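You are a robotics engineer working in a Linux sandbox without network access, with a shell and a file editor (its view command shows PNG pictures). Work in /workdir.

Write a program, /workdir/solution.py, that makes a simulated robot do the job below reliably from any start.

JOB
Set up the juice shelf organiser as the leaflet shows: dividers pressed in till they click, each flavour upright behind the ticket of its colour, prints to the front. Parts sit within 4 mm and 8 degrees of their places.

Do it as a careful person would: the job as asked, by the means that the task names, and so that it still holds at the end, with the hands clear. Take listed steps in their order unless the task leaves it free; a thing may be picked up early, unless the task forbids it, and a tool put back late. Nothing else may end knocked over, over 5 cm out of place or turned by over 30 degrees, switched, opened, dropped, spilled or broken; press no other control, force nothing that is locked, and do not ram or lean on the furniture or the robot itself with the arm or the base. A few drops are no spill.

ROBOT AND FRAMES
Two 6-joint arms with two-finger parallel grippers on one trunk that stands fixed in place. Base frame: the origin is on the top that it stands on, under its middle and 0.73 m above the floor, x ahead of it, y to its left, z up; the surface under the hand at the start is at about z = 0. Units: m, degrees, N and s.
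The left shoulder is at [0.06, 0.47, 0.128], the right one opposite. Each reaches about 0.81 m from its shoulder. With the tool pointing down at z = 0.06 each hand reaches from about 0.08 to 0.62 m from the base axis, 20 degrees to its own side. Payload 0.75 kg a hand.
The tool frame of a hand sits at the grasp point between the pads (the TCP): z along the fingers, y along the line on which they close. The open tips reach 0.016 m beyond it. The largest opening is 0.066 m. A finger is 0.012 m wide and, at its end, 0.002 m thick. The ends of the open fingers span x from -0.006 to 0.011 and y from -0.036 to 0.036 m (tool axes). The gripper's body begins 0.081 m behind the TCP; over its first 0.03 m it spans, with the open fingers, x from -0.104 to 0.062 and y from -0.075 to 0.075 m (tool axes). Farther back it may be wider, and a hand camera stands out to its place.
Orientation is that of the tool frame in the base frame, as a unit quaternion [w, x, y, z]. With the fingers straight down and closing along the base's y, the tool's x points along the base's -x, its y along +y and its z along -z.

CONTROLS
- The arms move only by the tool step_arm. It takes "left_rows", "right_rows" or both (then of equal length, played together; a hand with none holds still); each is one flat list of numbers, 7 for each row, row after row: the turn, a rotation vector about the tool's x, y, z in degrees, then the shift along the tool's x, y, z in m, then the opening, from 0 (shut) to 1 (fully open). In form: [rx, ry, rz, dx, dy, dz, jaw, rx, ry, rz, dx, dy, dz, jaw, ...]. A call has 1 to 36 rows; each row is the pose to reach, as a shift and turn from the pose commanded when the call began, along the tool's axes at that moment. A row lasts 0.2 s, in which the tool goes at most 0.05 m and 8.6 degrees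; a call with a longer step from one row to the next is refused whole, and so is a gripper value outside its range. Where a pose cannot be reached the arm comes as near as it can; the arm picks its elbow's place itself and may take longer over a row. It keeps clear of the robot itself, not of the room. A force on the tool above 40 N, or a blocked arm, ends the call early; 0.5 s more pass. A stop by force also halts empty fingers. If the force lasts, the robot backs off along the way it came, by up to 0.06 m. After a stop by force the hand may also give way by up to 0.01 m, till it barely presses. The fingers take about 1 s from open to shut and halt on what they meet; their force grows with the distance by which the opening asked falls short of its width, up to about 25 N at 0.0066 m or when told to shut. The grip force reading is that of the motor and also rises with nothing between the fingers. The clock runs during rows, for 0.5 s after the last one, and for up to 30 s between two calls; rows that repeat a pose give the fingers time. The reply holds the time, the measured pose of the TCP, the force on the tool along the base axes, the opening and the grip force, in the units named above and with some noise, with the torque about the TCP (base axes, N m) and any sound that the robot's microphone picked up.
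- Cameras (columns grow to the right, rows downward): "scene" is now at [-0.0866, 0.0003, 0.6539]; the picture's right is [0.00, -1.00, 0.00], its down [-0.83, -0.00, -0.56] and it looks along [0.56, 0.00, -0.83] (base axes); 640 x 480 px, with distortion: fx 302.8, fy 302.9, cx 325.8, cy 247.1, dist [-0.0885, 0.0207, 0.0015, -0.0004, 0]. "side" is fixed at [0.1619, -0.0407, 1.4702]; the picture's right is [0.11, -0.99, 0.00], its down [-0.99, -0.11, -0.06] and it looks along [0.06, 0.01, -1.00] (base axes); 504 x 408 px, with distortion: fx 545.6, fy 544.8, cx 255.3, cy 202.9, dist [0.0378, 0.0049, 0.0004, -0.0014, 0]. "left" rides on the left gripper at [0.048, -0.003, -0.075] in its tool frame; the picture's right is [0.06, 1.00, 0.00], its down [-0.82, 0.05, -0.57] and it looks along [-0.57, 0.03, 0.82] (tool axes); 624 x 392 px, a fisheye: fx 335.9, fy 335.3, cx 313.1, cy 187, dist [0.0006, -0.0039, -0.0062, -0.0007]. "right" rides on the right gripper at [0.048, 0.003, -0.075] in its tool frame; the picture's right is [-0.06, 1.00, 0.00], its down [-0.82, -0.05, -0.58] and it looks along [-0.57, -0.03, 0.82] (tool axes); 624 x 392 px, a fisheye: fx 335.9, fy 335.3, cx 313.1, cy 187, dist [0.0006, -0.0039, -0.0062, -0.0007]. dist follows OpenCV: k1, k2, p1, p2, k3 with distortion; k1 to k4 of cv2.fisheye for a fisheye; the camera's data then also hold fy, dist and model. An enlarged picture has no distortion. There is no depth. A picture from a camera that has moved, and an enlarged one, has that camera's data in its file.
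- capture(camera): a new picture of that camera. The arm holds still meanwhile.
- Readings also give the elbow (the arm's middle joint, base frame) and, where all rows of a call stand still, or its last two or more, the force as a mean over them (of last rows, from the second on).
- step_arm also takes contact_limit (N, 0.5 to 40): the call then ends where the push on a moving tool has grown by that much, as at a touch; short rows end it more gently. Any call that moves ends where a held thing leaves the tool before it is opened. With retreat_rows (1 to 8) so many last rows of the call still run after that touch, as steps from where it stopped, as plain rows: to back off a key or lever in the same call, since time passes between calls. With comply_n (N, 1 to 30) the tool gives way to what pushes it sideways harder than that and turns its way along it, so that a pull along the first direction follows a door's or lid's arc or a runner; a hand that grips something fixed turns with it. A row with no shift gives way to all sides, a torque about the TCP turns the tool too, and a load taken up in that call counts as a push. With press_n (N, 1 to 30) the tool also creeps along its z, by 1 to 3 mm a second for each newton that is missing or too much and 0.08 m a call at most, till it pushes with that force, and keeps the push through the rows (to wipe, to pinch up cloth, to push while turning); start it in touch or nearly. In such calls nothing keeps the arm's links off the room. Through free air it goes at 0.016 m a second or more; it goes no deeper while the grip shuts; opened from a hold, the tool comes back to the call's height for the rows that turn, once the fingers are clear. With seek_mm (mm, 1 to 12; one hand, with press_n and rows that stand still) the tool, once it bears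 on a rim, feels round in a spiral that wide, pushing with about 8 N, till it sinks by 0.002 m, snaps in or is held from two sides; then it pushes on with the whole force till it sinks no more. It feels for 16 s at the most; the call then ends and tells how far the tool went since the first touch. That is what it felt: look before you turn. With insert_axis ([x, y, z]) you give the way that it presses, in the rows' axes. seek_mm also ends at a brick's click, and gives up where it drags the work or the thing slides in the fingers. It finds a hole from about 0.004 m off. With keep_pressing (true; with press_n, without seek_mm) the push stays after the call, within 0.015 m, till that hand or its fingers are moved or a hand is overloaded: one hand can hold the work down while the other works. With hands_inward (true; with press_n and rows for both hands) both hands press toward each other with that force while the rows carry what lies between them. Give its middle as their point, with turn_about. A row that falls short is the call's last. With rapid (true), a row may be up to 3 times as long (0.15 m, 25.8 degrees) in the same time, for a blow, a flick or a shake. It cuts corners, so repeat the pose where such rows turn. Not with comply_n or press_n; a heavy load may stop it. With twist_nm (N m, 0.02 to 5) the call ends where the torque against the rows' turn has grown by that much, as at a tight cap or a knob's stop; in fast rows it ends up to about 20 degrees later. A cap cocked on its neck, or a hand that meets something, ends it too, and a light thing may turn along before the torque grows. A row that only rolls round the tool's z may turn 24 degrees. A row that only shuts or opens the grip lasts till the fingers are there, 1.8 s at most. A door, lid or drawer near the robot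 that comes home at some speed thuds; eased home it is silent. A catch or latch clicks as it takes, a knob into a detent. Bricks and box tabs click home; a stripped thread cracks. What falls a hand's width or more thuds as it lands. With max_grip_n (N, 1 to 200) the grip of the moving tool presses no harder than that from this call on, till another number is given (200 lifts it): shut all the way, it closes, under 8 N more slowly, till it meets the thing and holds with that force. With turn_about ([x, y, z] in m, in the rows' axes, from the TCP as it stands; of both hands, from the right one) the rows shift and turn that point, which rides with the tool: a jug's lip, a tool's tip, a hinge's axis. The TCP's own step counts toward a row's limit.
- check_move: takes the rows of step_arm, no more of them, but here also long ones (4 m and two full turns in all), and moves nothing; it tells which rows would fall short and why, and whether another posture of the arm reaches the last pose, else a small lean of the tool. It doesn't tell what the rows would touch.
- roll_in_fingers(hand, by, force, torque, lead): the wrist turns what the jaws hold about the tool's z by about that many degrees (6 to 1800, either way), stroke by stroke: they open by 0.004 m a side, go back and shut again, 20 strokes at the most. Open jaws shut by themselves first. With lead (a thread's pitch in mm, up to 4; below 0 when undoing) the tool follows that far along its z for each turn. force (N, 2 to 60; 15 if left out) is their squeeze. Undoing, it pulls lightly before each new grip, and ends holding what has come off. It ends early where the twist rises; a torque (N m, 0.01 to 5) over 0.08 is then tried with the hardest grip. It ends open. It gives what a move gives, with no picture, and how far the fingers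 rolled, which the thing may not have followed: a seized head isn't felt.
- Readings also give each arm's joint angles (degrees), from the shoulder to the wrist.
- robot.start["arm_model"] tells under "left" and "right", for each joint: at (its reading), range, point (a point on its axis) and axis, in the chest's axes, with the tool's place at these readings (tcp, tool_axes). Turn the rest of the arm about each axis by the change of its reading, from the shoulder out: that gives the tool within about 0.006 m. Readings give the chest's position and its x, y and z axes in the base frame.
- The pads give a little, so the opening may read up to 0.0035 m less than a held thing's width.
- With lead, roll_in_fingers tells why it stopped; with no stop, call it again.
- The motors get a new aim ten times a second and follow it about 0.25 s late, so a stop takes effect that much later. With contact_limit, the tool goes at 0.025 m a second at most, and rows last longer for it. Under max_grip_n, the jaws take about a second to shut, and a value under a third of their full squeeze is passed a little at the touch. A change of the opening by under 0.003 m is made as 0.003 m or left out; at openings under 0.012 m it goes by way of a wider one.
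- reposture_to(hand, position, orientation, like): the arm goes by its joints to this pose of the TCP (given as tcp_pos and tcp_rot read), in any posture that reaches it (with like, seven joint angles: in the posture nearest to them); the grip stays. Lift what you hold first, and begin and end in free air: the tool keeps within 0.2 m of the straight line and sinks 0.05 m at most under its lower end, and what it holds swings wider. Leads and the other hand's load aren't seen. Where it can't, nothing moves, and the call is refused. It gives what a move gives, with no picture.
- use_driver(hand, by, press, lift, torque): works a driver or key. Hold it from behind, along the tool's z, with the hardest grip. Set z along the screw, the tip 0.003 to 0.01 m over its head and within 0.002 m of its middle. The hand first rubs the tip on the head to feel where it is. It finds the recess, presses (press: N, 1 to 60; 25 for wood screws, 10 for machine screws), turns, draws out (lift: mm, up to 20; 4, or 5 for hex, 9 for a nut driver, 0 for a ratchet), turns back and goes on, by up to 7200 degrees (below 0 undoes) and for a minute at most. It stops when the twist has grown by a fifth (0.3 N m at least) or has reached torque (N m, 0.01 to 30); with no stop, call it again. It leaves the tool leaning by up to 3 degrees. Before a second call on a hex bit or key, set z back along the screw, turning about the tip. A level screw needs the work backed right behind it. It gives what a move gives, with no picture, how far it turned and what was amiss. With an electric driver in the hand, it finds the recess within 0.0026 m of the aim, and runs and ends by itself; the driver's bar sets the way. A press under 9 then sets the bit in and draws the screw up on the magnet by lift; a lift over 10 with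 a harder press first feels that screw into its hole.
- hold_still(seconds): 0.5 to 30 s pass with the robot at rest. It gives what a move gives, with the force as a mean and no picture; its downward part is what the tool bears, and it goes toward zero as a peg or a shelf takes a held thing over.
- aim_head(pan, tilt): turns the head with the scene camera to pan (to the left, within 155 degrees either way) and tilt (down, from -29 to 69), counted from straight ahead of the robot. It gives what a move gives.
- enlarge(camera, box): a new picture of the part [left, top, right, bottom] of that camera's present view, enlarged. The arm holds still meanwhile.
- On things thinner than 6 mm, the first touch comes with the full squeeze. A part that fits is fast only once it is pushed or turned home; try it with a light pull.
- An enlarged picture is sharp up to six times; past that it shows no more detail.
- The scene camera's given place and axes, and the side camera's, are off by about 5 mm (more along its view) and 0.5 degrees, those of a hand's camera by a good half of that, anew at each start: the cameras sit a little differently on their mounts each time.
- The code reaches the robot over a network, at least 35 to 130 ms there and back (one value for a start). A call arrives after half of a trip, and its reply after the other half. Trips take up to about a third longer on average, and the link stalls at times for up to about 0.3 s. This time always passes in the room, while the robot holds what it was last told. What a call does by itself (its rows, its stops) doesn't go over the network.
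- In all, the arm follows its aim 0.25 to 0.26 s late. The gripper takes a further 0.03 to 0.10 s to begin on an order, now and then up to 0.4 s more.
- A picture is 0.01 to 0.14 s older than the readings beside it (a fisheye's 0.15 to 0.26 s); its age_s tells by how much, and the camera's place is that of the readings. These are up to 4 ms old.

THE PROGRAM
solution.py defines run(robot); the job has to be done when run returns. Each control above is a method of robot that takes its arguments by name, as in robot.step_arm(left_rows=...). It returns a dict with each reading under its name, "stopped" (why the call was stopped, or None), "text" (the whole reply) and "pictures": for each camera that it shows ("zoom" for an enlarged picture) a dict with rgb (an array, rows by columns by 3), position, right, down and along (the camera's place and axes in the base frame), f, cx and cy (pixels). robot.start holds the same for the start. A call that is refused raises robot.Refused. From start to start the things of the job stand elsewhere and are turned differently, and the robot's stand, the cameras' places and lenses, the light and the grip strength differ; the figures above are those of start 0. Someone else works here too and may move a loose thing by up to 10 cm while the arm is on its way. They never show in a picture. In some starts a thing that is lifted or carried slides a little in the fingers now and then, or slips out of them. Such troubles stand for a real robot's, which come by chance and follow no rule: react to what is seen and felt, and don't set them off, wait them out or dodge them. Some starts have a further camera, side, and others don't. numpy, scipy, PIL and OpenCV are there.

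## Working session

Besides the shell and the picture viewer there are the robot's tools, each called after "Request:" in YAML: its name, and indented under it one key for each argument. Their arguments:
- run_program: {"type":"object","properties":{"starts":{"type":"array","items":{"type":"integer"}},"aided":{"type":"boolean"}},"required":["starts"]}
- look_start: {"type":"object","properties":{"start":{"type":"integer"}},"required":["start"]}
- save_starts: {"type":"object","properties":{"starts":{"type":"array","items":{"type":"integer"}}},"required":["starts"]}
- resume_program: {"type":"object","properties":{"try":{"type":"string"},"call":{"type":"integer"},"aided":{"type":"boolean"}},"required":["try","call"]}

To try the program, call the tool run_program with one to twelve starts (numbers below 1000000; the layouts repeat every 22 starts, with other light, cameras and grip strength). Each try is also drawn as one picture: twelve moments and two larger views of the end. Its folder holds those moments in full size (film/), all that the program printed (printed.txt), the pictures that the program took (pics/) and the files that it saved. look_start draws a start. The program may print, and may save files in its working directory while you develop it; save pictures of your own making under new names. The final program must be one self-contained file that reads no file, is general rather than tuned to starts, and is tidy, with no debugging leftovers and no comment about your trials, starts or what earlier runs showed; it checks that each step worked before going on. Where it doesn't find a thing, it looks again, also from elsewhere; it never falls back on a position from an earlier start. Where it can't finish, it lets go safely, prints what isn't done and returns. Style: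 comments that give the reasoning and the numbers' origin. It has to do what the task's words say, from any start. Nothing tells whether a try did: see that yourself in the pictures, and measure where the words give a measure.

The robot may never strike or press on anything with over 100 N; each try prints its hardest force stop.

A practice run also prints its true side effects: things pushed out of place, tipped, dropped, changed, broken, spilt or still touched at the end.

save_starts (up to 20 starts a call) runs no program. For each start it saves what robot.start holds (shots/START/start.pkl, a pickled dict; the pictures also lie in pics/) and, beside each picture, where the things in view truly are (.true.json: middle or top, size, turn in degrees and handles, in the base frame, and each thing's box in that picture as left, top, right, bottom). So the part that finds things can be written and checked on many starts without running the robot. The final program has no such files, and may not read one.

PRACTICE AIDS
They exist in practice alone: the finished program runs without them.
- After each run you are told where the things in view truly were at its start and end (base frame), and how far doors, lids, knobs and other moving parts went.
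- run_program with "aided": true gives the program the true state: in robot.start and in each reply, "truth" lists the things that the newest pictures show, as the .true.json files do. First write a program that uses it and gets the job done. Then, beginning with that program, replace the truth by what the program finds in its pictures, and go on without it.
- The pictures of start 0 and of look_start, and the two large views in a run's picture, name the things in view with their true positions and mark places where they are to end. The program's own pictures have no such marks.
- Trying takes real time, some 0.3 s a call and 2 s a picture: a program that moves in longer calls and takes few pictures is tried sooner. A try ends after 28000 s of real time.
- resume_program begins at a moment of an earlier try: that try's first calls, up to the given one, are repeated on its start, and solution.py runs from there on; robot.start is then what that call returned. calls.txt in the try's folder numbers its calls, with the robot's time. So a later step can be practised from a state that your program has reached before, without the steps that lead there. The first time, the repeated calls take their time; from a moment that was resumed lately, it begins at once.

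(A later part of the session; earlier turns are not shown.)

```bash
cd /workdir && cat src/f_arm.py
```

```text
# ------------------------------------------------------------------ the arms
# Joint angles are counted as the right arm reads them: waist, shoulder, elbow, forearm roll, wrist bend, tool roll.

UPPER, FORE, HAND = np.array([0.06, 0, 0.3]), 0.3, 0.2  # link lengths, from robot.start["arm_model"]
FULL_OPENING = 66 * MM
PADS = np.array([3.5, 0, 13]) * MM  # where the fingertips bear, in the tool's frame
# The joints' ranges less a few degrees.  The elbow and the wrist stay bent, since they are singular when straight.
LOW, HIGH = np.radians([(-170, -98, 22, -168, 12, -171), (170, 66, 168, 168, 120, 171)])


class Trouble(Exception):
    """A step didn't work out; the table has to be looked at again."""


def links(q):
    """The poses of the upper arm, the forearm, the wrist and the tool, from the shoulder."""
    waist = turn(EZ, q[0])
    upper = waist @ turn(EY, q[1])
    fore = upper @ pose(rot(EY * q[2]), UPPER)
    wrist = fore @ pose(rot(EZ * q[3]), FORE * EZ) @ pose(rot(EY * q[4])) @ shift(z=HAND)
    return upper, fore, wrist, wrist @ turn(EZ, q[5])


def joints_for(T):
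    """The joint angles that put the tool at a pose, or at each of an array of poses, from the shoulder.
    Out of reach, the elbow comes out straight."""
    x, y, z = (T[..., k, 3] - HAND * T[..., k, 2] for k in range(3))
    upper, slant = math.hypot(*UPPER), math.atan2(UPPER[0], UPPER[2])
    bend = np.arccos(np.clip((x * x + y * y + z * z - upper ** 2 - FORE ** 2) / (2 * upper * FORE), -1, 1))
    waist = np.arctan2(y, x)
    pitch = np.arctan2(np.hypot(x, y), z) - np.arctan2(FORE * np.sin(bend), upper + FORE * np.cos(bend)) + bend
    cw, sw, cp, sp = (f(a)[..., None] for a in (waist, pitch) for f in (np.cos, np.sin))
    # The rows of the tool's orientation in the forearm's frame.
    outward = cw * T[..., 0, :3] + sw * T[..., 1, :3]
    u, v, w = cp * outward - sp * T[..., 2, :3], cw * T[..., 1, :3] - sw * T[..., 0, :3], sp * outward + cp * T[..., 2, :3]
    return np.stack([waist, pitch - bend - slant, bend + slant, np.arctan2(v[..., 2], u[..., 2]),
                     np.arccos(np.clip(w[..., 2], -1, 1)), np.arctan2(w[..., 1], -w[..., 0])], -1)


def loads(q, payload=0.0):
    """The moments of the links' weights on each joint, in kg m."""
    upper, fore, wrist, tool = links(q)
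    elbow, centre = fore[:3, 3], apply(tool, -HAND * EZ)
    masses = ((elbow / 2, 0.8), ((elbow + centre) / 2, 0.8), (apply(tool, (-0.02, 0, -0.11)), 0.9),
              (tool[:3, 3], payload))
    hinges = ((0 * EZ, EZ), (0 * EZ, upper[:3, 1]), (elbow, upper[:3, 1]), (centre, fore[:3, 2]),
              (centre, wrist[:3, 1]), (centre, tool[:3, 2]))
    out = np.zeros(6)
    for k, (point, axis) in enumerate(hinges):
        lever = sum(mass * (place - point) for place, mass in masses[min(max(k - 1, 0), 2):])
        out[k] = lever[0] * axis[1] - lever[1] * axis[0]
    return out


def filled_in(path, step):
    return np.vstack([np.linspace(a, b, 2 + int(np.abs(b - a).max() / step))[:-1] for a, b in zip(path, path[1:])] +
                     [path[-1]])


def paced(path, speed):
    """The joint angles for each row along a path, at up to `speed` m/s and easing in and out."""
    fine = filled_in(path, 4 * DEG)
    tools = [links(q)[3] for q in fine]
    # In rows of 0.2 s; turning is paced as if the tool swung a point 0.27 m away.
    along = np.r_[0, np.cumsum([max(d, 0.27 * a) / (0.2 * speed) + 1e-9 for d, a in map(apart, tools, tools[1:])])]
    count = math.ceil(along[-1]) + 3
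    pace = np.minimum(np.minimum(np.arange(1, count + 1) / 2, (np.arange(count, 0, -1) / 4) ** 1.5), 1)
    stops = along[-1] * np.cumsum(pace) / pace.sum()
    return np.array([np.interp(stops, along, column) for column in fine.T]).T


def hand_bodies(T, opening):
    fingers = [Body(FINGERS[side], T @ shift(y=side * opening / 2)) for side in (-1, 1)]
    return fingers + [Body(PALM, T, margin=3 * MM)]


class Arm:
    """One arm: where its tool truly is for given readings, and how to bring the readings to wanted values."""
    # How far the motors give under a moment (per kg m), and half of the dead band that friction makes.
    SAG = np.radians([0, 1.7, 0.85, 4, 4, 10])
    BAND = np.radians([0.12, 0.95, 0.4, 0.13, 0.2, 0.2])
    # Spreads of the unknowns: the joints' zeros, the shoulder's place and lean, the links' bending, the tool's seat.
    SPREAD = np.r_[[3 * DEG] * 6, 12 * MM, 12 * MM, 4 * MM, [0.3 * DEG] * 2, [0.8 * DEG] * 4, [MM] * 3, [0.3 * DEG] * 2]

    def __init__(self, robot, hand):
        self.robot, self.hand, self.side = robot, hand, 1 if hand == "left" else -1
        self.shoulder = shift(*np.add(robot.start["arm_model"][hand]["point"][1], robot.start["chest position"]))
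        self.errors, self.sightings = np.zeros(len(self.SPREAD)), []
        self.local = np.eye(4)  # what the last picture showed the model to be off by
        self.camera_error = np.eye(4)
        self.jaw, self.clicked = 1.0, False
        self.held = self.grip = None
        self.way_out = []  # poses that lead back into free air
        self.lead = np.c_[np.zeros(6), self.BAND]  # for each joint: a steady offset, and the dead band
        self.doubt = np.array([np.diag([(0.3 * band) ** 2] * 2) for band in self.BAND])
        self.way = np.zeros(6)
        self.take(robot.start)
        self.aim, self.in_step = self.read, False
        self.fisheye = robot.start["pictures"][hand]
        self.fisheye_mount = inv(self.read) @ camera_pose(self.fisheye)

    def take(self, reply):
        self.reply = reply
        self.clicked |= any(line.startswith("heard") and ("snap" in line or "click" in line)
                            for line in reply["text"].splitlines())
        self.read = pose(Rotation.from_quat(np.roll(reply[self.hand + "_tcp_rot"], -1)).as_matrix(),
                         reply[self.hand + "_tcp_pos"])
        self.q = joints_for(inv(self.shoulder) @ self.read)
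        self.opening = reply[self.hand + "_gripper_width"]

    # -- the model

    def parts(self, errors=None):
        e = self.errors if errors is None else errors
        base = self.shoulder @ pose(rot((e[9], e[10], 0)), e[6:9])
        return base, e[:6], np.r_[0, e[11:15], 0], pose(rot((e[18], e[19], 0)), e[15:18])

    def modelled(self, q, errors=None):
        base, zeros, bending, seat = self.parts(errors)
        return base @ links(q + zeros + bending * loads(q))[3] @ seat

    def tool_at(self, q):
        return self.local @ self.modelled(q)

    @property
    def T(self):
        return self.tool_at(self.q)

    def joints(self, T):
        """The readings at which the tool is truly at T, or None if they are out of range."""
        base, zeros, bending, seat = self.parts()
        true = joints_for(inv(self.local @ base) @ T @ inv(seat))
        q = true - zeros - bending * loads(true - zeros)
        return q if (q >= LOW).all() and (q <= HIGH).all() and true[2] > LOW[2] - 3 * DEG else None

    def spare(self, poses):
        """For an array of the tool's poses, about how far the joints are from the ends of their ranges."""
        base, zeros, _, _ = self.parts()
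        true = joints_for(inv(base) @ poses)
        return np.minimum(np.minimum(true - zeros - LOW, HIGH - true + zeros).min(-1), true[..., 2] - LOW[2] + 3 * DEG)

    def learn(self, q, T, covariance):
        """Adds a sighting of the tool at T for the readings q, and fits the model to all sightings."""
        floor = np.diag([0.25 * MM] * 3 + [0.08 * DEG] * 3) ** 2  # what the model can't describe
        self.sightings.append((q, T, np.linalg.cholesky(np.linalg.inv(covariance + floor)).T))

        def misfit(x):
            return np.concatenate([x] + [W @ between(T, self.modelled(q, x * self.SPREAD)) for q, T, W in self.sightings])

        self.errors = least_squares(misfit, self.errors / self.SPREAD, loss="soft_l1", f_scale=2, max_nfev=12).x * self.SPREAD
        self.local = np.eye(4)

    def arm_bodies(self, q):
        base, zeros, _, _ = self.parts()
        return [Body(shape, base @ T, margin=8 * MM) for shape, T in zip((UPPER_ARM, FOREARM, WRIST), links(q + zeros))]

    def bodies(self):
        """All of the arm as it is now, with its pedestal and what it holds."""
        pedestal = Body(PEDESTAL, shift(*self.parts()[0][:2, 3]), margin=3 * MM)
        load = [self.load.at(self.T @ self.load.T)] if self.held else []
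        return [pedestal] + self.arm_bodies(self.q) + hand_bodies(self.T, self.opening) + load

    @property
    def load(self):
        """What it holds, in the tool's frame."""
        return self.held and self.held.at(inv(self.grip.tool))

    # -- moving

    def aim_for(self, q, way):
        """The pose to command so that the joints come to rest at q, having moved the given way (-1 to 1)."""
        payload = 0.2 if self.held and self.held.shape is CARTON else 0.0
        return self.shoulder @ links(q - self.SAG * loads(q, payload) + self.lead[:, 0] + self.lead[:, 1] * way)[3]

    def play(self, aims, **options):
        """Commands the poses, one to a row, and returns why it was stopped, if it was."""
        steps = [self.aim]
        for T in aims:
            d = between(steps[-1], T)
            count = math.ceil(max(np.linalg.norm(d[:3]) / 0.048, np.linalg.norm(d[3:]) / (8.3 * DEG), 1))
            steps += [nudge(T, d * (k + 1 - count) / count) for k in range(count)]
        for first in range(1, len(steps), 36):
            moves = [inv(self.aim) @ T for T in steps[first:first + 36]]
            rows = [float(x) for D in moves for x in (*rotvec(D) / DEG, *D[:3, 3], self.jaw)]
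            self.take(self.robot.step_arm(**{self.hand + "_rows": rows}, **options))
            self.aim = steps[first + len(moves) - 1]
            if self.reply["stopped"] or "press_n" in options:
                # The robot has changed its commanded pose by an unknown amount; the readings are the best guess.
                self.way = np.zeros(6)
                self.aim, self.in_step = self.aim_for(self.q, self.way), False
                self.doubt[:, 0, 0] += self.BAND ** 2
                return self.reply["stopped"]
        return None

    def reposture(self, q):
        """Goes by the joints, which also makes the robot's commanded pose known again."""
        self.lead[:, 0], self.way = 0, np.zeros(6)
        T = self.aim_for(q, self.way)
        like = np.insert(np.degrees(q) * [-self.side, 1, 1, -self.side, 1, -self.side], 2, 0)
        self.take(self.robot.reposture_to(hand=self.hand, position=T[:3, 3].tolist(), like=like.tolist(),
                                          orientation=np.roll(Rotation.from_matrix(T[:3, :3]).as_quat(), 1).tolist()))
        self.aim, self.in_step = T, not self.reply["stopped"]

    def follow(self, *legs, speed=0.18, free=True, relax=True, **options):
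        """Moves along paths of joint angles.  Each joint is led by its dead band while it moves, and let go to the
        band's middle at the end, or it would creep on.  In free air the lead is learned from where it ends."""
        start, aims, last = self.q, [], self.q
        for q in [q for leg, first in zip(legs, [start] + [leg[-1] for leg in legs]) for q in paced([first, *leg], speed)]:
            self.way, last = np.clip(self.way + (q - last) / (0.03 * DEG), -1, 1), q
            aims.append(self.aim_for(q, self.way))
        way = self.way
        aims += aims[-1:] * 2
        if relax:
            self.way = np.zeros(6)
            aims.append(self.aim_for(last, self.way))
        stopped = self.play(aims, **options)
        if stopped:
            raise Trouble(stopped)
        for k in np.flatnonzero(np.abs(way) > 0.99) if free else ():
            self.doubt[k, 0, 0] += (self.BAND[k] * min(0.25, 0.06 + 0.5 * np.abs(last - start).max())) ** 2
            h = np.array([1, way[k]])
            gain = self.doubt[k] @ h / (h @ self.doubt[k] @ h + (0.02 * DEG + 0.04 * self.BAND[k]) ** 2)
            self.lead[k] += gain * np.clip(last[k] - self.q[k], -self.BAND[k], self.BAND[k])
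            self.lead[k, 1] = np.clip(self.lead[k, 1], 0.3 * self.BAND[k], 1.8 * self.BAND[k])
            self.doubt[k] -= np.outer(gain, h @ self.doubt[k])

    def line(self, T, start=None):
        """The joint path of a straight move to T, or None if some of it is out of reach."""
        start = self.T if start is None else start
        d = between(start, T)
        count = 1 + int(max(np.linalg.norm(d[:3]) / 0.012, np.linalg.norm(d[3:]) / (6 * DEG)))
        path = [self.joints(nudge(start, d * (k + 1) / count)) for k in range(count)]
        if any(q is None for q in path) or np.abs(np.diff(path, axis=0)).max(initial=0) > 40 * DEG:
            return None
        return path

    def go(self, *poses, **options):
        """Straight moves from pose to pose."""
        legs = [self.line(T, start) for start, T in zip((self.T,) + poses, poses)]
        if not all(legs):
            raise Trouble(f"the {self.hand} arm can't reach")
        self.follow(*legs, **options)

    def settle(self, T, within=0.4 * MM):
        """Corrects the tool's place till the readings put it at T; height counts half."""
        for _ in range(4):
            d, q = between(self.T, T), self.joints(T)
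            if q is None or np.linalg.norm(d[:3] * [1, 1, 0.5]) < within and np.linalg.norm(d[3:]) < 0.4 * DEG:
                break
            self.follow([q], speed=0.05)

    def fingers(self, opening, newtons=200):
        self.jaw = float(np.clip(opening / FULL_OPENING, 0, 1))
        self.play([self.aim] * 2, max_grip_n=newtons)

    # -- its camera

    def picture(self, point=None, radius=0.0):
        """An enlarged picture around a point, or of the widest square.  Its rig is the tool, as the model has it."""
        height, width = self.fisheye["rgb"].shape[:2]
        middle, half = np.array([width, height]) / 2, height / 2
        if point is not None:
            c = apply(inv(self.T @ self.camera_error @ self.fisheye_mount), point)
            # In a fisheye, the distance from the middle of the picture is the angle from its axis.
            middle = (unit(c[:2]) * math.atan2(math.hypot(*c[:2]), c[2]) * self.fisheye["f"] +
                      [self.fisheye["cx"], self.fisheye["cy"]])
            half = np.clip(math.atan2(radius, np.linalg.norm(c)) * self.fisheye["f"], 60, half)
        zoom = self.robot.enlarge(camera=self.hand, box=box_around(middle, half, half, width, height))["pictures"]["zoom"]
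        # The joints creep, and the camera's place is a fresh reading of them.
        self.q = joints_for(inv(self.shoulder) @ camera_pose(zoom) @ inv(self.fisheye_mount))
        return View(zoom["rgb"], zoom["f"], (zoom["cx"], zoom["cy"]), Rig(self.modelled(self.q)),
                    self.camera_error @ self.fisheye_mount)


def box_around(middle, half_width, half_height, width, height):
    u, v = np.clip(middle, (half_width, half_height), (width - half_width, height - half_height))
    return [round(float(x)) for x in (u - half_width, v - half_height, u + half_width, v + half_height)]
```

```bash
cd /workdir && cat src/j_work.py
```

```text
# ------------------------------------------------------------------ the job


class Seat:
    """A place in the deck for one part.  Slots and sockets are `depth` deep."""

    def __init__(self, name, shape, tint, x, y, depth):
        self.name, self.shape, self.tint, self.depth = name, shape, tint, depth * MM
        self.T = shift(x * MM, y * MM, (16 - depth) * MM)
        self.flips = (np.eye(4), turn(EZ, math.pi)) if shape is DIVIDER else (np.eye(4),)
        self.part = None

    def suits(self, body):
        return body.shape is self.shape and body.tint == self.tint

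    def poses(self, deck):
        return [deck.T @ self.T @ flip for flip in self.flips]

    def error(self, deck, body):
        """How far the worst of the middles of a part's top and foot is from its place, and by how much it is turned."""
        ends = body.shape.corners.max(0) * [0 * EZ, EZ]
        return min((np.linalg.norm(apply(T, ends) - apply(body.T, ends), axis=1).max(), apart(T, body.T)[1])
                   for T in self.poses(deck))


def seats_for(lanes):
    """The leaflet's steps in their order.  It draws the rows of cartons 2 mm apart; they get 2 mm more."""
    seats = [Seat("divider", DIVIDER, None, x, 0, 12) for x in SLOTS]
    seats += [Seat("back stop", STOP, "stop", x, 36, 10.5) for x in LANES]
    seats += [Seat(name + " ticket", TICKET, name, x, -66, 12) for x, name in zip(LANES, lanes)]
    return seats + [Seat(f"{row} {name} carton", CARTON, name, x, y, 0)
                    for row, y in (("back", 0), ("front", -42)) for x, name in zip(LANES, lanes)]


class Job:
    GENTLY = dict(speed=0.025, contact_limit=22)  # N; the joints' friction alone reads up to 15

    def __init__(self, world):
        self.world, self.planner, self.seats = world, Planner(world), seats_for(world.lanes)

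    @property
    def loose(self):
        """The things that are neither in their seats nor in the tray's slots."""
        seated = [seat.part for seat in self.seats]
        return [b for b in self.world.things if b not in seated and (b.shape in (CARTON, STOP) or tilt_of(b.T) > 5 * DEG)]

    def to_do(self):
        for seat in self.seats:
            if seat.part not in self.world.things:
                seat.part = None
        return [seat for seat in self.seats if not seat.part]

    # -- skills

    def take(self, move, choose):
        """Goes to a thing, looks at it, grips it and lifts it clear.  `choose` plans anew after the look."""
        world, arm, body = self.world, move.arm, move.body
        world.park(world.other(arm))
        for _ in range(4):
            arm.jaw = move.access.opening / FULL_OPENING
            world.travel(arm, body.T @ move.grip.tool @ shift(z=-move.access.back))
            world.look_at(arm, body)
            move = choose(arm, body)
            if not move:
                return None
            tool = body.T @ move.grip.tool
            over = tool @ shift(z=-move.access.back)
            distance, angle = apart(arm.T, over)
            if distance < 0.022 and angle < 12 * DEG:
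                break
        else:
            raise Trouble(f"can't settle on a grip for the {body.name}")
        self.planner.failures[body, id(move.grip)] += 0.7
        self.grip(arm, body, move.grip, move.access.opening, over)
        world.things.remove(body)
        arm.way_out = [shift(*lift) @ arm.T for lift in move.access.lifts]
        self.come_out(arm)
        return move

    def grip(self, arm, body, grip, opening, over):
        tool = body.T @ grip.tool
        arm.jaw = opening / FULL_OPENING
        arm.go(over, speed=0.06)
        arm.way_out = [over]
        arm.go(tool, **self.GENTLY)
        if apart(arm.T, tool)[0] < 6 * MM:
            arm.settle(tool, 0.8 * MM)
        if apart(arm.T, tool)[0] > 3 * MM:
            raise Trouble(f"the fingers don't get to the {body.name}")
        arm.fingers(0, SQUEEZE[body.shape])
        # The pads give, so the opening reads up to 3.5 mm less than the width.
        if not max(MM, grip.width - 5.5 * MM) < arm.opening < grip.width + 1.5 * MM:
            arm.fingers(opening)
            raise Trouble(f"the fingers missed the {body.name}")
        # Closing has drawn the thing to the middle between the pads.
        off = apply(inv(tool), apply(arm.T, PADS)) - PADS
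        arm.held, arm.grip = body, grip._replace(tool=grip.tool @ shift(off[0], 0, off[2]))

    @staticmethod
    def come_out(arm):
        way, arm.way_out = arm.way_out, []
        arm.go(*way, speed=0.06, free=False)

    def hover(self, arm, goals, flat):
        """Brings the held thing over one of the goals, which `goals()` gives as they are then believed to be,
        and measures there how it sits in the hand.  Returns that goal and its Access."""
        world, body, looked = self.world, arm.held, False
        for _ in range(5):
            move = self.planner.best([body], goals(), False, [arm])
            if not move:
                return None
            way = access(world.own_space(arm), body, arm.grip, move.goal, LEAVING)
            over = shift(*way.lifts[-1]) @ move.goal @ arm.grip.tool
            distance, angle = apart(arm.T, over)
            if looked and distance < 8 * MM and angle < 5 * DEG:
                return move.goal, way
            world.travel(arm, over)
            views = [world.look(arm, flat)]
            if flat:
                views += world.head_view(apply(arm.T, 0.03 * EZ), flat)
            looked = world.look_in_hand(arm, views) > 0.2
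        raise Trouble(f"can't see how the {body.name} sits in the fingers")

    def lower(self, arm, goal, way, depth):
        """Sets the held thing down, or into a hole of that depth.  Returns whether it got there."""
        tool = goal @ arm.grip.tool
        poses = [shift(*lift) @ tool for lift in way.lifts[::-1]]
        arm.go(*poses, speed=0.05)
        arm.way_out = poses[::-1]
        arm.settle(poses[-1])
        mouth = shift(z=depth + 4 * MM) @ tool
        arm.go(mouth, **self.GENTLY)
        arm.settle(mouth)
        arm.clicked, clicks = False, arm.held.shape is DIVIDER
        # The arm is a spring of about 1.3 N a millimetre, so aiming lower presses harder: up to some 35 N.
        for beyond in np.array([5, 10, 16, 22, 28] if depth else [0.5, 2.5, 5]) * MM:
            arm.go(shift(z=-beyond) @ tool, speed=0.02, free=False, relax=False)
            height = arm.T[2, 3] - tool[2, 3]
            home = arm.clicked if clicks else height < (1.5 * MM if depth else 0.7 * MM)
            if home or depth and height > depth - 2.5 * MM:
                break
        arm.follow([arm.q], free=False)
        return home or height < 2 * MM

    def let_go(self, arm, goal, way):
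        body = arm.held
        body.T, arm.held = goal, None
        self.world.add(body)
        arm.way_out = [arm.T @ shift(z=-way.back)]
        arm.fingers(way.opening)
        self.come_out(arm)
        return body

    def put(self, arm, seat=None, goal=None):
        """Puts the held thing into a seat, or down at a goal.  Returns whether there was a way to."""
        world = self.world
        for _ in range(3):
            found = self.hover(arm, lambda: [(0, T) for T in (seat.poses(world.deck) if seat else [goal])], seat and world.deck)
            if not found:
                return False
            if self.lower(arm, *found, seat.depth if seat else 0):
                break
            self.come_out(arm)
        else:
            raise Trouble(f"the {arm.held.name} doesn't go in")
        body = self.let_go(arm, *found)
        self.planner.failures.clear()
        if seat:
            self.check(arm, seat, body)
        return True

    def check(self, arm, seat, body):
        """Counts a seat as filled if the part is seen well within the job's 4 mm and 8 degrees."""
        world = self.world
        world.things.remove(body)
        offset = inv(world.deck.T) @ body.T
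        try:
            world.things.append(body)
            views = [world.look(arm, world.deck)] + world.head_view(body.middle, world.deck)
        finally:
            body.T = world.deck.T @ offset
        aimed = body.T
        share = best_of(views, body, [aimed], world.bodies(), lambda b: [near_to(b, aimed, 2.5 * MM, 2 * DEG)])
        distance, angle = seat.error(world.deck, body)
        if share < 0.25:
            world.lose(body)
            raise Trouble(f"the {seat.name} didn't stay")
        if distance < 2.6 * MM and angle < 4 * DEG:
            seat.part = body
            body.T = aimed if seat.depth else body.T

    # -- what to do next

    def set_aside(self, body, kept_clear=(), depth=0):
        """Stands a thing on a free spot, or first something that keeps it from being taken."""
        planner, others = self.planner, [b for b in self.loose if b is not body]
        kept_clear = [self.world.deck, *kept_clear]
        for burden in planner.burdens(body, others) if depth < 2 and body in self.world.things else ():
            if self.set_aside(burden, kept_clear, depth + 1):
                return True
        move = planner.aside(body, kept_clear)
        if not move:
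            move = depth < 2 and planner.aside(body, kept_clear, others)
            return bool(move) and any(self.set_aside(b, kept_clear, depth + 1) for b in planner.in_the_way(move, others))
        if not move.arm.held:
            move = self.take(move, lambda arm, _: planner.aside(body, kept_clear, arms=[arm]))
        if move:
            self.put(move.arm, goal=move.goal)
        return True

    def fill(self, seat):
        """Makes one move towards filling a seat."""
        world, planner = self.world, self.planner
        held = [arm.held for arm in world.arms if arm.held]
        parts = held or [b for b in world.things if seat.suits(b) and all(b is not s.part for s in self.seats)]
        if not parts:
            raise Trouble(f"can't find the {seat.name}")
        if seat.suits(parts[0]):
            free = [b for b in parts if b in held or not planner.burdens(b, self.loose)]
            move = planner.best(free, [(0, T) for T in seat.poses(world.deck)], True)
            if move and move.grip.final:
                if held or self.take(move, lambda arm, body: planner.best([body], [(0, T) for T in seat.poses(world.deck)], True, [arm])):
                    if not self.put(move.arm, seat):
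                        self.set_aside(move.body)
                return
            others = [b for b in self.loose if b not in parts]
            move = planner.best(parts, [(0, T) for T in seat.poses(world.deck)], True, without=self.loose)
            if move and not held:
                others = [b for b in self.loose if b is not move.body]
                if any(self.set_aside(b) for b in planner.burdens(move.body, others) + planner.in_the_way(move, others)):
                    return
        for body in sorted(parts, key=lambda b: tilt_of(b.T) < 10 * DEG):
            if self.set_aside(body):
                return
        raise Trouble(f"no way to take the {seat.name}")

    def deck_is_handy(self):
        T = self.world.deck.T
        return 0.19 < T[0, 3] < 0.255 and -0.02 < T[1, 3] < 0.03 and abs(math.sin(yaw_of(T))) < math.sin(17 * DEG)

    def bring_deck(self):
        """Makes one move towards having the deck where both arms reach all of it."""
        world, deck, loose = self.world, self.world.deck, self.loose
        poses, met = self.planner.deck_way(loose)
        hold = poses and self.planner.deck_grip(poses, loose)
        if not hold:
            raise Trouble("no way to move the deck")
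        arm, grip, more = hold
        if met + more:
            if not any(self.set_aside(body, [deck.at(T) for T in poses[::2]] + [deck.at(poses[-1])]) for body in met + more):
                raise Trouble("can't clear the way for the deck")
            return
        world.park(world.other(arm))
        arm.jaw = (grip.width + 7 * MM) / FULL_OPENING
        world.travel(arm, shift(z=0.05) @ deck.T @ grip.tool)
        world.look(arm, deck)
        self.grip(arm, deck, grip, arm.jaw * FULL_OPENING, shift(z=0.02) @ deck.T @ grip.tool)
        arm.held = None
        try:
            path = [arm.joints(T @ grip.tool) for T in poses]
            if any(q is None for q in path):
                raise Trouble("the deck's way is out of reach")
            arm.follow(path, speed=0.05 if self.seats[-6].part else 0.08, free=False)
        finally:
            world.move_flat(deck, level_part(arm.T @ inv(grip.tool)))
            arm.follow([arm.q], free=False)
            arm.way_out = [shift(z=0.05) @ arm.T]
            arm.fingers(grip.width + 7 * MM)
        self.come_out(arm)
        world.look(arm, deck)

    def recover(self):
        """Gets the hands into free air and looks at the whole table again."""
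        world = self.world
        for arm in world.arms:
            if arm.held and (arm.opening < max(MM, arm.grip.width - 5.5 * MM) or "left the tool" in arm.reply["text"]):
                arm.held.T = arm.T @ inv(arm.grip.tool)
                world.missing.append(arm.held)
                arm.held = None
            if arm.way_out:
                self.come_out(arm)
        world.survey()

    def work(self):
        troubled, troubles = False, 0
        for _ in range(90):
            try:
                if troubled:
                    self.recover()
                troubled, seats = False, self.to_do()
                if not seats:
                    self.world.survey()
                    if not self.to_do():
                        return
                elif self.deck_is_handy() or any(arm.held for arm in self.world.arms):
                    self.fill(seats[0])
                else:
                    self.bring_deck()
            except Trouble as trouble:
                print(f"Looking again: {trouble}")
                troubled, troubles = True, troubles + 1
                if troubles > 12:
                    return


def run(robot):
    cv2.setNumThreads(1)
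    world = World(robot)
    world.first_survey()
    for arm in world.arms:
        world.calibrate(arm)
        world.park(arm)
    job = Job(world)
    job.work()
    print("Not done:", [seat.name for seat in job.to_do()])
```

```bash
cd /workdir && cat src/h_world.py
```

```text
# ------------------------------------------------------------------ what is known of the table


def pointing_down(x, y, z, yaw=0.0):
    return flat_pose(x, y, z, yaw) @ turn(EY, math.pi)


class Head:
    """The scene camera.  It is aimed once, so that its pose can be learned."""

    def __init__(self, robot):
        self.robot = robot
        robot.aim_head(pan=0, tilt=58)  # from the top's near edge to the leaflet's head
        self.wide = robot.capture(camera="scene")["pictures"]["scene"]
        self.nominal = camera_pose(self.wide)
        self.rig = Rig(self.nominal)

    def enlarged(self, box):
        zoom = self.robot.enlarge(camera="scene", box=box)["pictures"]["zoom"]
        return View(zoom["rgb"], zoom["f"], (zoom["cx"], zoom["cy"]), self.rig, inv(self.nominal) @ camera_pose(zoom))

    def picture(self, point, radius):
        c = apply(inv(self.rig.T), point)
        xy, (k1, k2) = c[:2] / c[2], self.wide["dist"][:2]
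        uv = xy * (1 + k1 * (xy @ xy) + k2 * (xy @ xy) ** 2) * self.wide["f"] + [self.wide["cx"], self.wide["cy"]]
        half = min(200, max(40, radius / c[2] * self.wide["f"]))
        return self.enlarged(box_around(uv, 4 * half / 3, half, *self.wide["rgb"].shape[1::-1]))

    def whole_table(self):
        """Twelve enlarged pictures as one; those in the middle come first and set the brightness."""
        cells = sorted(itertools.product(range(4), range(3)), key=lambda c: abs(c[0] - 1.5) + 0.6 * abs(c[1] - 1))
        tiles = [self.enlarged([34 + 144 * i, 70 + 108 * j, 184 + 144 * i, 182 + 108 * j]) for i, j in cells]
        return reproject(tiles, self.rig, np.eye(4), 1100, (1100, 660), (2200, 1210))


class World:
    """The robot, and where the things are believed to be."""

    def __init__(self, robot):
        self.arms = [Arm(robot, "left"), Arm(robot, "right")]
        for arm in self.arms:
            arm.reposture(arm.joints(self.parking(arm)))
        self.head = Head(robot)
        # The head's post leans back from its foot by 12 degrees or more.
        self.fixed = [Body(POST_FOOT, np.eye(4), margin=5 * MM), Body(POST, shift(x=6 * MM) @ turn(EY, -12 * DEG), margin=8 * MM)]
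        self.deck = self.tray = self.board = self.leaflet = self.table = None
        self.things, self.lanes = [], FLAVOURS
        self.missing = [Body(CARTON, None, name + " carton", name) for name in FLAVOURS * 2]
        self.missing += [Body(STOP, None, "back stop", "stop") for _ in LANES]

    @property
    def flats(self):
        return [body for body in (self.deck, self.tray, self.board) if body]

    def bodies(self, *without):
        return [b for b in self.flats + [self.leaflet] + self.things if b and b not in without]

    def robot_bodies(self):
        return [body for arm in self.arms for body in arm.bodies()] + self.fixed[:1]

    def other(self, arm):
        return self.arms[arm is self.arms[0]]

    def space(self, arm):
        return Space(arm, self.bodies() + self.fixed + self.other(arm).bodies())

    def own_space(self, arm, *without):
        """The space that an arm will have when the other is parked."""
        return Space(arm, self.bodies(*without) + self.fixed + self.other(arm).bodies()[:1])

    def move_flat(self, flat, T):
        for body in self.things:
            if body.on is flat:
                body.T = T @ inv(flat.T) @ body.T
        flat.T = T

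    def add(self, body):
        body.on = next((flat for flat in self.flats if level_at(body.middle, [flat]) > 0), None)
        self.things.append(body)

    def lose(self, body):
        self.things = [b for b in self.things if b is not body]
        self.missing.append(body)

    # -- moving about

    def travel(self, arm, T, margin=15 * MM):
        goal, space, opening = arm.joints(T), self.space(arm), max(arm.opening, arm.jaw * FULL_OPENING)
        for least in (margin, margin / 2) if goal is not None else ():
            legs = space.route(arm.q, goal, opening, arm.load, least)
            if legs:
                arm.local = np.eye(4) if apart(arm.T, T)[0] > 0.05 else arm.local
                return arm.follow(*legs)
        raise Trouble(f"no clear way for the {arm.hand} hand")

    @staticmethod
    def parking(arm):
        """Out to the side, where the arm hides nothing of the table from the head."""
        return pointing_down(0.27, 0.48 * arm.side, 0.28)

    def park(self, arm):
        if apart(arm.T, self.parking(arm))[0] > 0.03:
            self.travel(arm, self.parking(arm))
        if not arm.in_step:
            arm.reposture(arm.q)

    # -- looking with the head

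    def picture_table(self):
        for arm in self.arms:
            self.park(arm)
        self.table = None
        self.table = self.head.whole_table()
        self.table.blockers = self.robot_bodies()
        return self.table

    def first_survey(self):
        view = self.picture_table()
        deck = find_deck(view)
        tray, board = find_tray_and_board(view, [deck[1]])
        if min(deck[0], tray[0]) < 0.45:
            raise Trouble("can't make out the deck and the tray")
        level_camera(view, [fit for fit in (deck, tray, board) if fit and fit[0] > 0.55])
        self.deck, self.tray, self.board = deck[1], Body(TRAY, tray[1].T, "tray"), board and board[1]
        self.leaflet = find_leaflet(view, self.flats)[1]
        self.leaflet.margin = 3 * MM
        self.fixed.append(Body(WALL, level_part(self.leaflet.T), margin=0.01))
        for body in stock_on(self.tray.T):
            self.add(body)
        self.search(view)
        # A ticket's colour is in the band along its top; the leaflet's view from above shows each lane's.
        tickets = [body for body in self.things if body.shape is TICKET]
        bands = [patch_on(ticket.T, (-22, 22), -2.4, (33, 42)) for ticket in tickets]
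        for ticket, name in zip(tickets, flavours_at(view, bands, self.things)):
            ticket.name, ticket.tint = name + " ticket", name
        panels = [patch_on(self.leaflet.T, (x - 7, x + 7), -0.5, (42, 68)) for x in (125, 151.5, 178)]
        self.lanes = flavours_at(view, panels, self.things)
        view.made.clear()

    def search(self, view):
        """Looks for the things that are missing."""
        for shape in (CARTON, STOP):
            wanted = [body.tint for body in self.missing if body.shape is shape]
            for found in find_loose(view, wanted, self.bodies(), self.bodies() if shape is STOP else self.flats):
                body = next(b for b in self.missing if b.shape is shape and b.tint == found.tint)
                self.missing.remove(body)
                body.T = found.T
                self.add(body)
                if shape is CARTON:
                    turn_dot_back(view, body, self.bodies())

    def survey(self):
        """Checks that each thing is where it is believed to be, and looks for those that aren't."""
        view = self.picture_table()
        for flat in self.flats:
            others = self.bodies(flat)
            share, found, loose = best_fit(view, flat.shape, [flat.T], others, flat.name, (6, 4, 3, 3))
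            if share < 0.6:
                others = [b for b in others if b.on is not flat]
                share, found, loose = max((share, found, loose), find_again(view, flat, others), key=lambda f: f[0])
            if share > 0.4:
                self.move_flat(flat, moved_for(view, found, loose.T))
        for body in list(self.things):
            trial, others = body.at(body.T), self.bodies(body)
            if seen_share(view, body, others) > 0.35:
                align([view], [trial], others, [trial], [near_to(trial, body.T, 2 * MM, 1.5 * DEG)], (6, 4, 3, 3), 250)
                if evidence([view], trial, others)[1] < 0.15:
                    self.lose(body)
        self.search(view)
        view.made.clear()

    # -- looking with a hand

    def fix_rig(self, view, flat, spread):
        """Fits the camera's pose to a flat thing and the parts that stand in its slots.  Returns whether it could."""
        others, guess = self.bodies(), view.rig.T
        seen = [flat] + [b for b in self.things if b.on is flat and b.shape in (DIVIDER, TICKET) and tilt_of(b.T) < DEG]

        def tried(T):
            view.rig.T = T
            align([view], seen, others, [view.rig], [near_to(view.rig, guess, *spread)], (10, 6, 4, 3, 3), 400)
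            share, count = support([view], flat, others, 1.6)
            return share * (count > 25), view.rig.T

        found = [tried(guess)]
        if found[0][0] < 0.8:
            view.rig.T = guess
            cameras = slide(view, seen, others, 70, np.radians([-2, 0, 2]), (0.98, 1, 1.02), 4)
            found += [tried(camera @ inv(view.mount)) for camera in cameras]
        share, T = max(found, key=lambda f: f[0])
        view.rig.T = T if share > 0.58 else guess
        return share > 0.58

    def look(self, arm, flat=None, point=None):
        """A picture from the hand.  A flat thing in it tells the tool's height and lean, and where that thing lies."""
        view = arm.picture(point, 1.0)
        modelled, arm.local = view.rig.T, np.eye(4)
        view.blockers = hand_bodies(modelled, arm.opening)[:2] + arm.bodies()[7:]
        if flat:
            if not self.fix_rig(view, flat, ((6 * MM, 6 * MM, 2 * MM), (0.3 * DEG, 0.3 * DEG, 2 * DEG))):
                raise Trouble(f"the {flat.name} isn't where it was")
            T = level_part(modelled @ inv(view.rig.T) @ flat.T)
            view.rig.T = T @ inv(flat.T) @ view.rig.T
            self.move_flat(flat, T)
            arm.local = view.rig.T @ inv(modelled)
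        view.blockers = hand_bodies(arm.T, arm.opening)[:2]
        return view

    def head_view(self, point, flat):
        """The head's close view of a place by a flat thing, as a list that is empty if it can't be matched to that."""
        view = self.head.picture(point, 0.1).on(Rig(self.head.rig.T))
        view.blockers = self.robot_bodies()
        matched = self.fix_rig(view, flat, (3 * MM, (0.1 * DEG, 0.1 * DEG, 0.5 * DEG)))
        view.blockers = [body for arm in self.arms for body in arm.bodies()[:7]]
        return [view] if matched else []

    def look_at(self, arm, body):
        """Finds a thing's pose from close by, before the hand goes for it."""
        slotted = body.on and body.shape in (DIVIDER, TICKET) and tilt_of(body.T) < 5 * DEG
        view = self.look(arm, body.on if slotted or body.on is self.deck else None, body.middle)
        was, others = body.T, self.bodies(body)
        if slotted:
            share = best_of([view], body, [was], others, lambda b: [near_to(b, was, 0.6 * MM, 0.5 * DEG)], (6, 4, 3, 3))
        else:
            share = self.refit(view, body)
        if share < 0.3:
            self.lose(body)
            raise Trouble(f"the {body.name} isn't where it was")
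        if body.shape is CARTON:
            turn_dot_back(view, body, others)

    def refit(self, view, body):
        """Fits a loose thing that is within 2 cm or so of its believed pose."""
        was, others = body.T, self.bodies(body)

        def beliefs(trial):
            return [near_to(trial, trial.T, 10 * MM, 6 * DEG), rests(trial, others, 1.5 * MM)]

        reach = min(150, 0.025 * view.f / np.linalg.norm(body.middle - view.T[:3, 3]))
        cameras = slide(view, [body], others, reach, np.radians([-6, -3, 0, 3, 6]), (0.94, 0.97, 1, 1.03, 1.06), 4)
        share = best_of([view], body, [was] + [view.T @ inv(camera) @ was for camera in cameras], others, beliefs)
        tipped = [nudge(body.T, np.r_[0, 0, 0, s * axis * 4 * DEG]) for axis in body.T[:3, :2].T for s in (-1, 1)]
        top = apply(body.T, body.shape.corners.max(0) * EZ)
        tipped = [shift(*top - apply(T, body.shape.corners.max(0) * EZ)) @ T for T in tipped]
        return best_of([view], body, [body.T] + tipped, others, beliefs) if share < 0.6 else share

    def look_in_hand(self, arm, views):
        """Finds how the held thing sits in the fingers.  It may have swung about the pads or slid down."""
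        T, body, others = arm.T, arm.held, self.bodies()
        pads, was = T @ shift(*PADS), T @ inv(arm.grip.tool)

        def beliefs(trial):
            spread = np.array([4 * MM, 0.6 * MM, 4 * MM, 1.5 * DEG, 7 * DEG, 1.5 * DEG])
            return [([trial], lambda P: between(np.eye(4), inv(pads) @ P @ inv(was) @ pads) / spread)]

        def slid(angles, drops):
            return [shift(z=-drop * MM) @ pads @ turn(EY, a * DEG) @ inv(pads) @ was for a in angles for drop in drops]

        share = best_of(views, body, slid((0, -4, 4), (0, 4)), others, beliefs)
        if share < 0.55:
            share = best_of(views, body, [body.T] + slid((0, -5, 5, -10, 10, -16, 16, -24, 24), (0, 5, 10)), others, beliefs)
        if share > 0.2:
            arm.grip = arm.grip._replace(tool=inv(body.T) @ T)
        return share

    # -- learning the arms

    def viewpoints(self, arm, target, count):
        """Postures, as unlike as can be, from which the hand's camera sees a point from above the cartons."""
        space, found = self.space(arm), []
        sight = unit([-0.42, 0, 1])  # a line of sight that passes between the open fingertips
        outward = unit((target - arm.shoulder[:3, 3]) * [1, 1, 0])
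        for distance in (0.29, 0.34, 0.4):
            for yaw, lean, aside in itertools.product(range(0, 360, 30), (-20, 0, 20, 35), (-20, 0, 20)):
                R = rot(np.cross(outward, EZ) * lean * DEG + outward * aside * DEG) @ pointing_down(0, 0, 0, yaw * DEG)[:3, :3]
                T = pose(R, target - R @ (distance * sight + arm.fisheye_mount[:3, 3]))
                q = arm.joints(T)
                if q is not None and T[2, 3] > TALLEST + 0.06 and (R @ sight)[2] < -0.7 and space.gap(q, FULL_OPENING) > 0.029:
                    found.append(q)
            if len(found) > 8 * count:
                break
        found = np.reshape(found, (-1, 6))
        chosen = [found[np.abs(found[:, 3:] - [0, 1.5, 0]).sum(1).argmin()]] if len(found) else []
        while len(chosen) < min(count, len(found)):
            gaps = np.linalg.norm((found[:, None] - chosen) * [1, 1, 1, 1, 1, 0.3], axis=2).min(1)
            chosen.append(found[gaps.argmax()])
        return sorted(chosen, key=lambda q: q[5] * np.sign(np.mean(chosen, axis=0)[5] - arm.q[5] + 1e-6))

    def sight_camera(self, arm, view, anchor):
        """Finds the tool's pose from one of its pictures of a flat thing, for the arm's model."""
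        guess, known = view.rig.T, len(arm.sightings)
        seen = [b for b in self.bodies(self.leaflet) if b is anchor or known == 0]
        reach, rolls = (170, np.arange(-8, 9, 2)) if known == 0 else (60, np.arange(-4, 5, 2))
        best = (0.0, None, None)
        for camera in slide(view, seen, self.bodies(), reach, np.radians(rolls), (0.92, 0.96, 1, 1.04, 1.08), 3):
            view.rig.T = camera @ inv(view.mount)
            beliefs = [near_to(view.rig, guess, 0.02, 4 * DEG)]
            align([view], seen, self.bodies(), [view.rig], beliefs, (16, 10, 6), most=300)
            covariance = align([view], [anchor], self.bodies(), [view.rig], beliefs, (4, 3, 3))
            share, count = support([view], anchor, self.bodies())
            best = max(best, (share * (count > 100), view.rig.T, covariance), key=lambda b: b[0])
        share, T, covariance = best
        if share > 0.6:
            if anchor is not self.deck:
                # Only the height and the tilt count in full: the head can't place it exactly beside the deck.
                lever = np.cross(EZ, T[:3, 3] - anchor.T[:3, 3])
                loose = np.array([np.r_[4 * MM * EX, 0, 0, 0], np.r_[4 * MM * EY, 0, 0, 0], np.r_[lever, EZ] * 0.5 * DEG])
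                covariance = covariance + loose.T @ loose
            return T, covariance
        return None

    def seat_camera(self, arm, views):
        """Finds how the camera sits on the hand, from the open fingers.  They alone stay sharp in the mean picture."""
        here = shift(z=1)  # any place off the top will do
        mean = np.mean([view.rgb for view in views], axis=0).astype(np.uint8)
        view = View(mean, views[0].f, views[0].centre, Rig(here), inv(arm.camera_error) @ views[0].mount)
        fingers = hand_bodies(here, arm.opening)[:2]
        found = []
        for camera in slide(view, fingers, fingers, 60, (-0.01, 0, 0.01), np.arange(0.88, 1.16, 0.02), 3):
            view.rig.T = camera @ inv(view.mount)
            align([view], fingers, fingers, [view.rig], [near_to(view.rig, here, 6 * MM, 0.4 * DEG)], (12, 6, 3, 3, 3))
            found.append((sum(support([view], finger, fingers)[0] for finger in fingers), view.rig.T))
        arm.camera_error = inv(here) @ max(found, key=lambda f: f[0])[1]

    def calibrate(self, arm):
        """The readings are some degrees off.  Pictures of the deck and of the nearer plate tell by how much."""
        arm.fingers(FULL_OPENING)
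        plate = min(self.flats[1:], key=lambda body: np.linalg.norm(body.middle - arm.shoulder[:3, 3]))
        shots = []
        for anchor, count in ((self.deck, 4), (plate, 2)):
            for q in self.viewpoints(arm, anchor.middle, count):
                self.travel(arm, arm.tool_at(q), 0.028)
                shots.append((arm.picture(), arm.q, anchor))
        self.seat_camera(arm, [view for view, _, _ in shots])
        for view, q, anchor in shots:
            view.rig.T, view.mount = arm.modelled(q), arm.camera_error @ view.mount
            view.blockers = hand_bodies(view.rig.T, arm.opening)[:2]
            sighting = self.sight_camera(arm, view, anchor)
            if sighting:
                arm.learn(q, *sighting)
        if len(arm.sightings) < 3:
            raise Trouble(f"the {arm.hand} hand's camera doesn't make out the deck")
```

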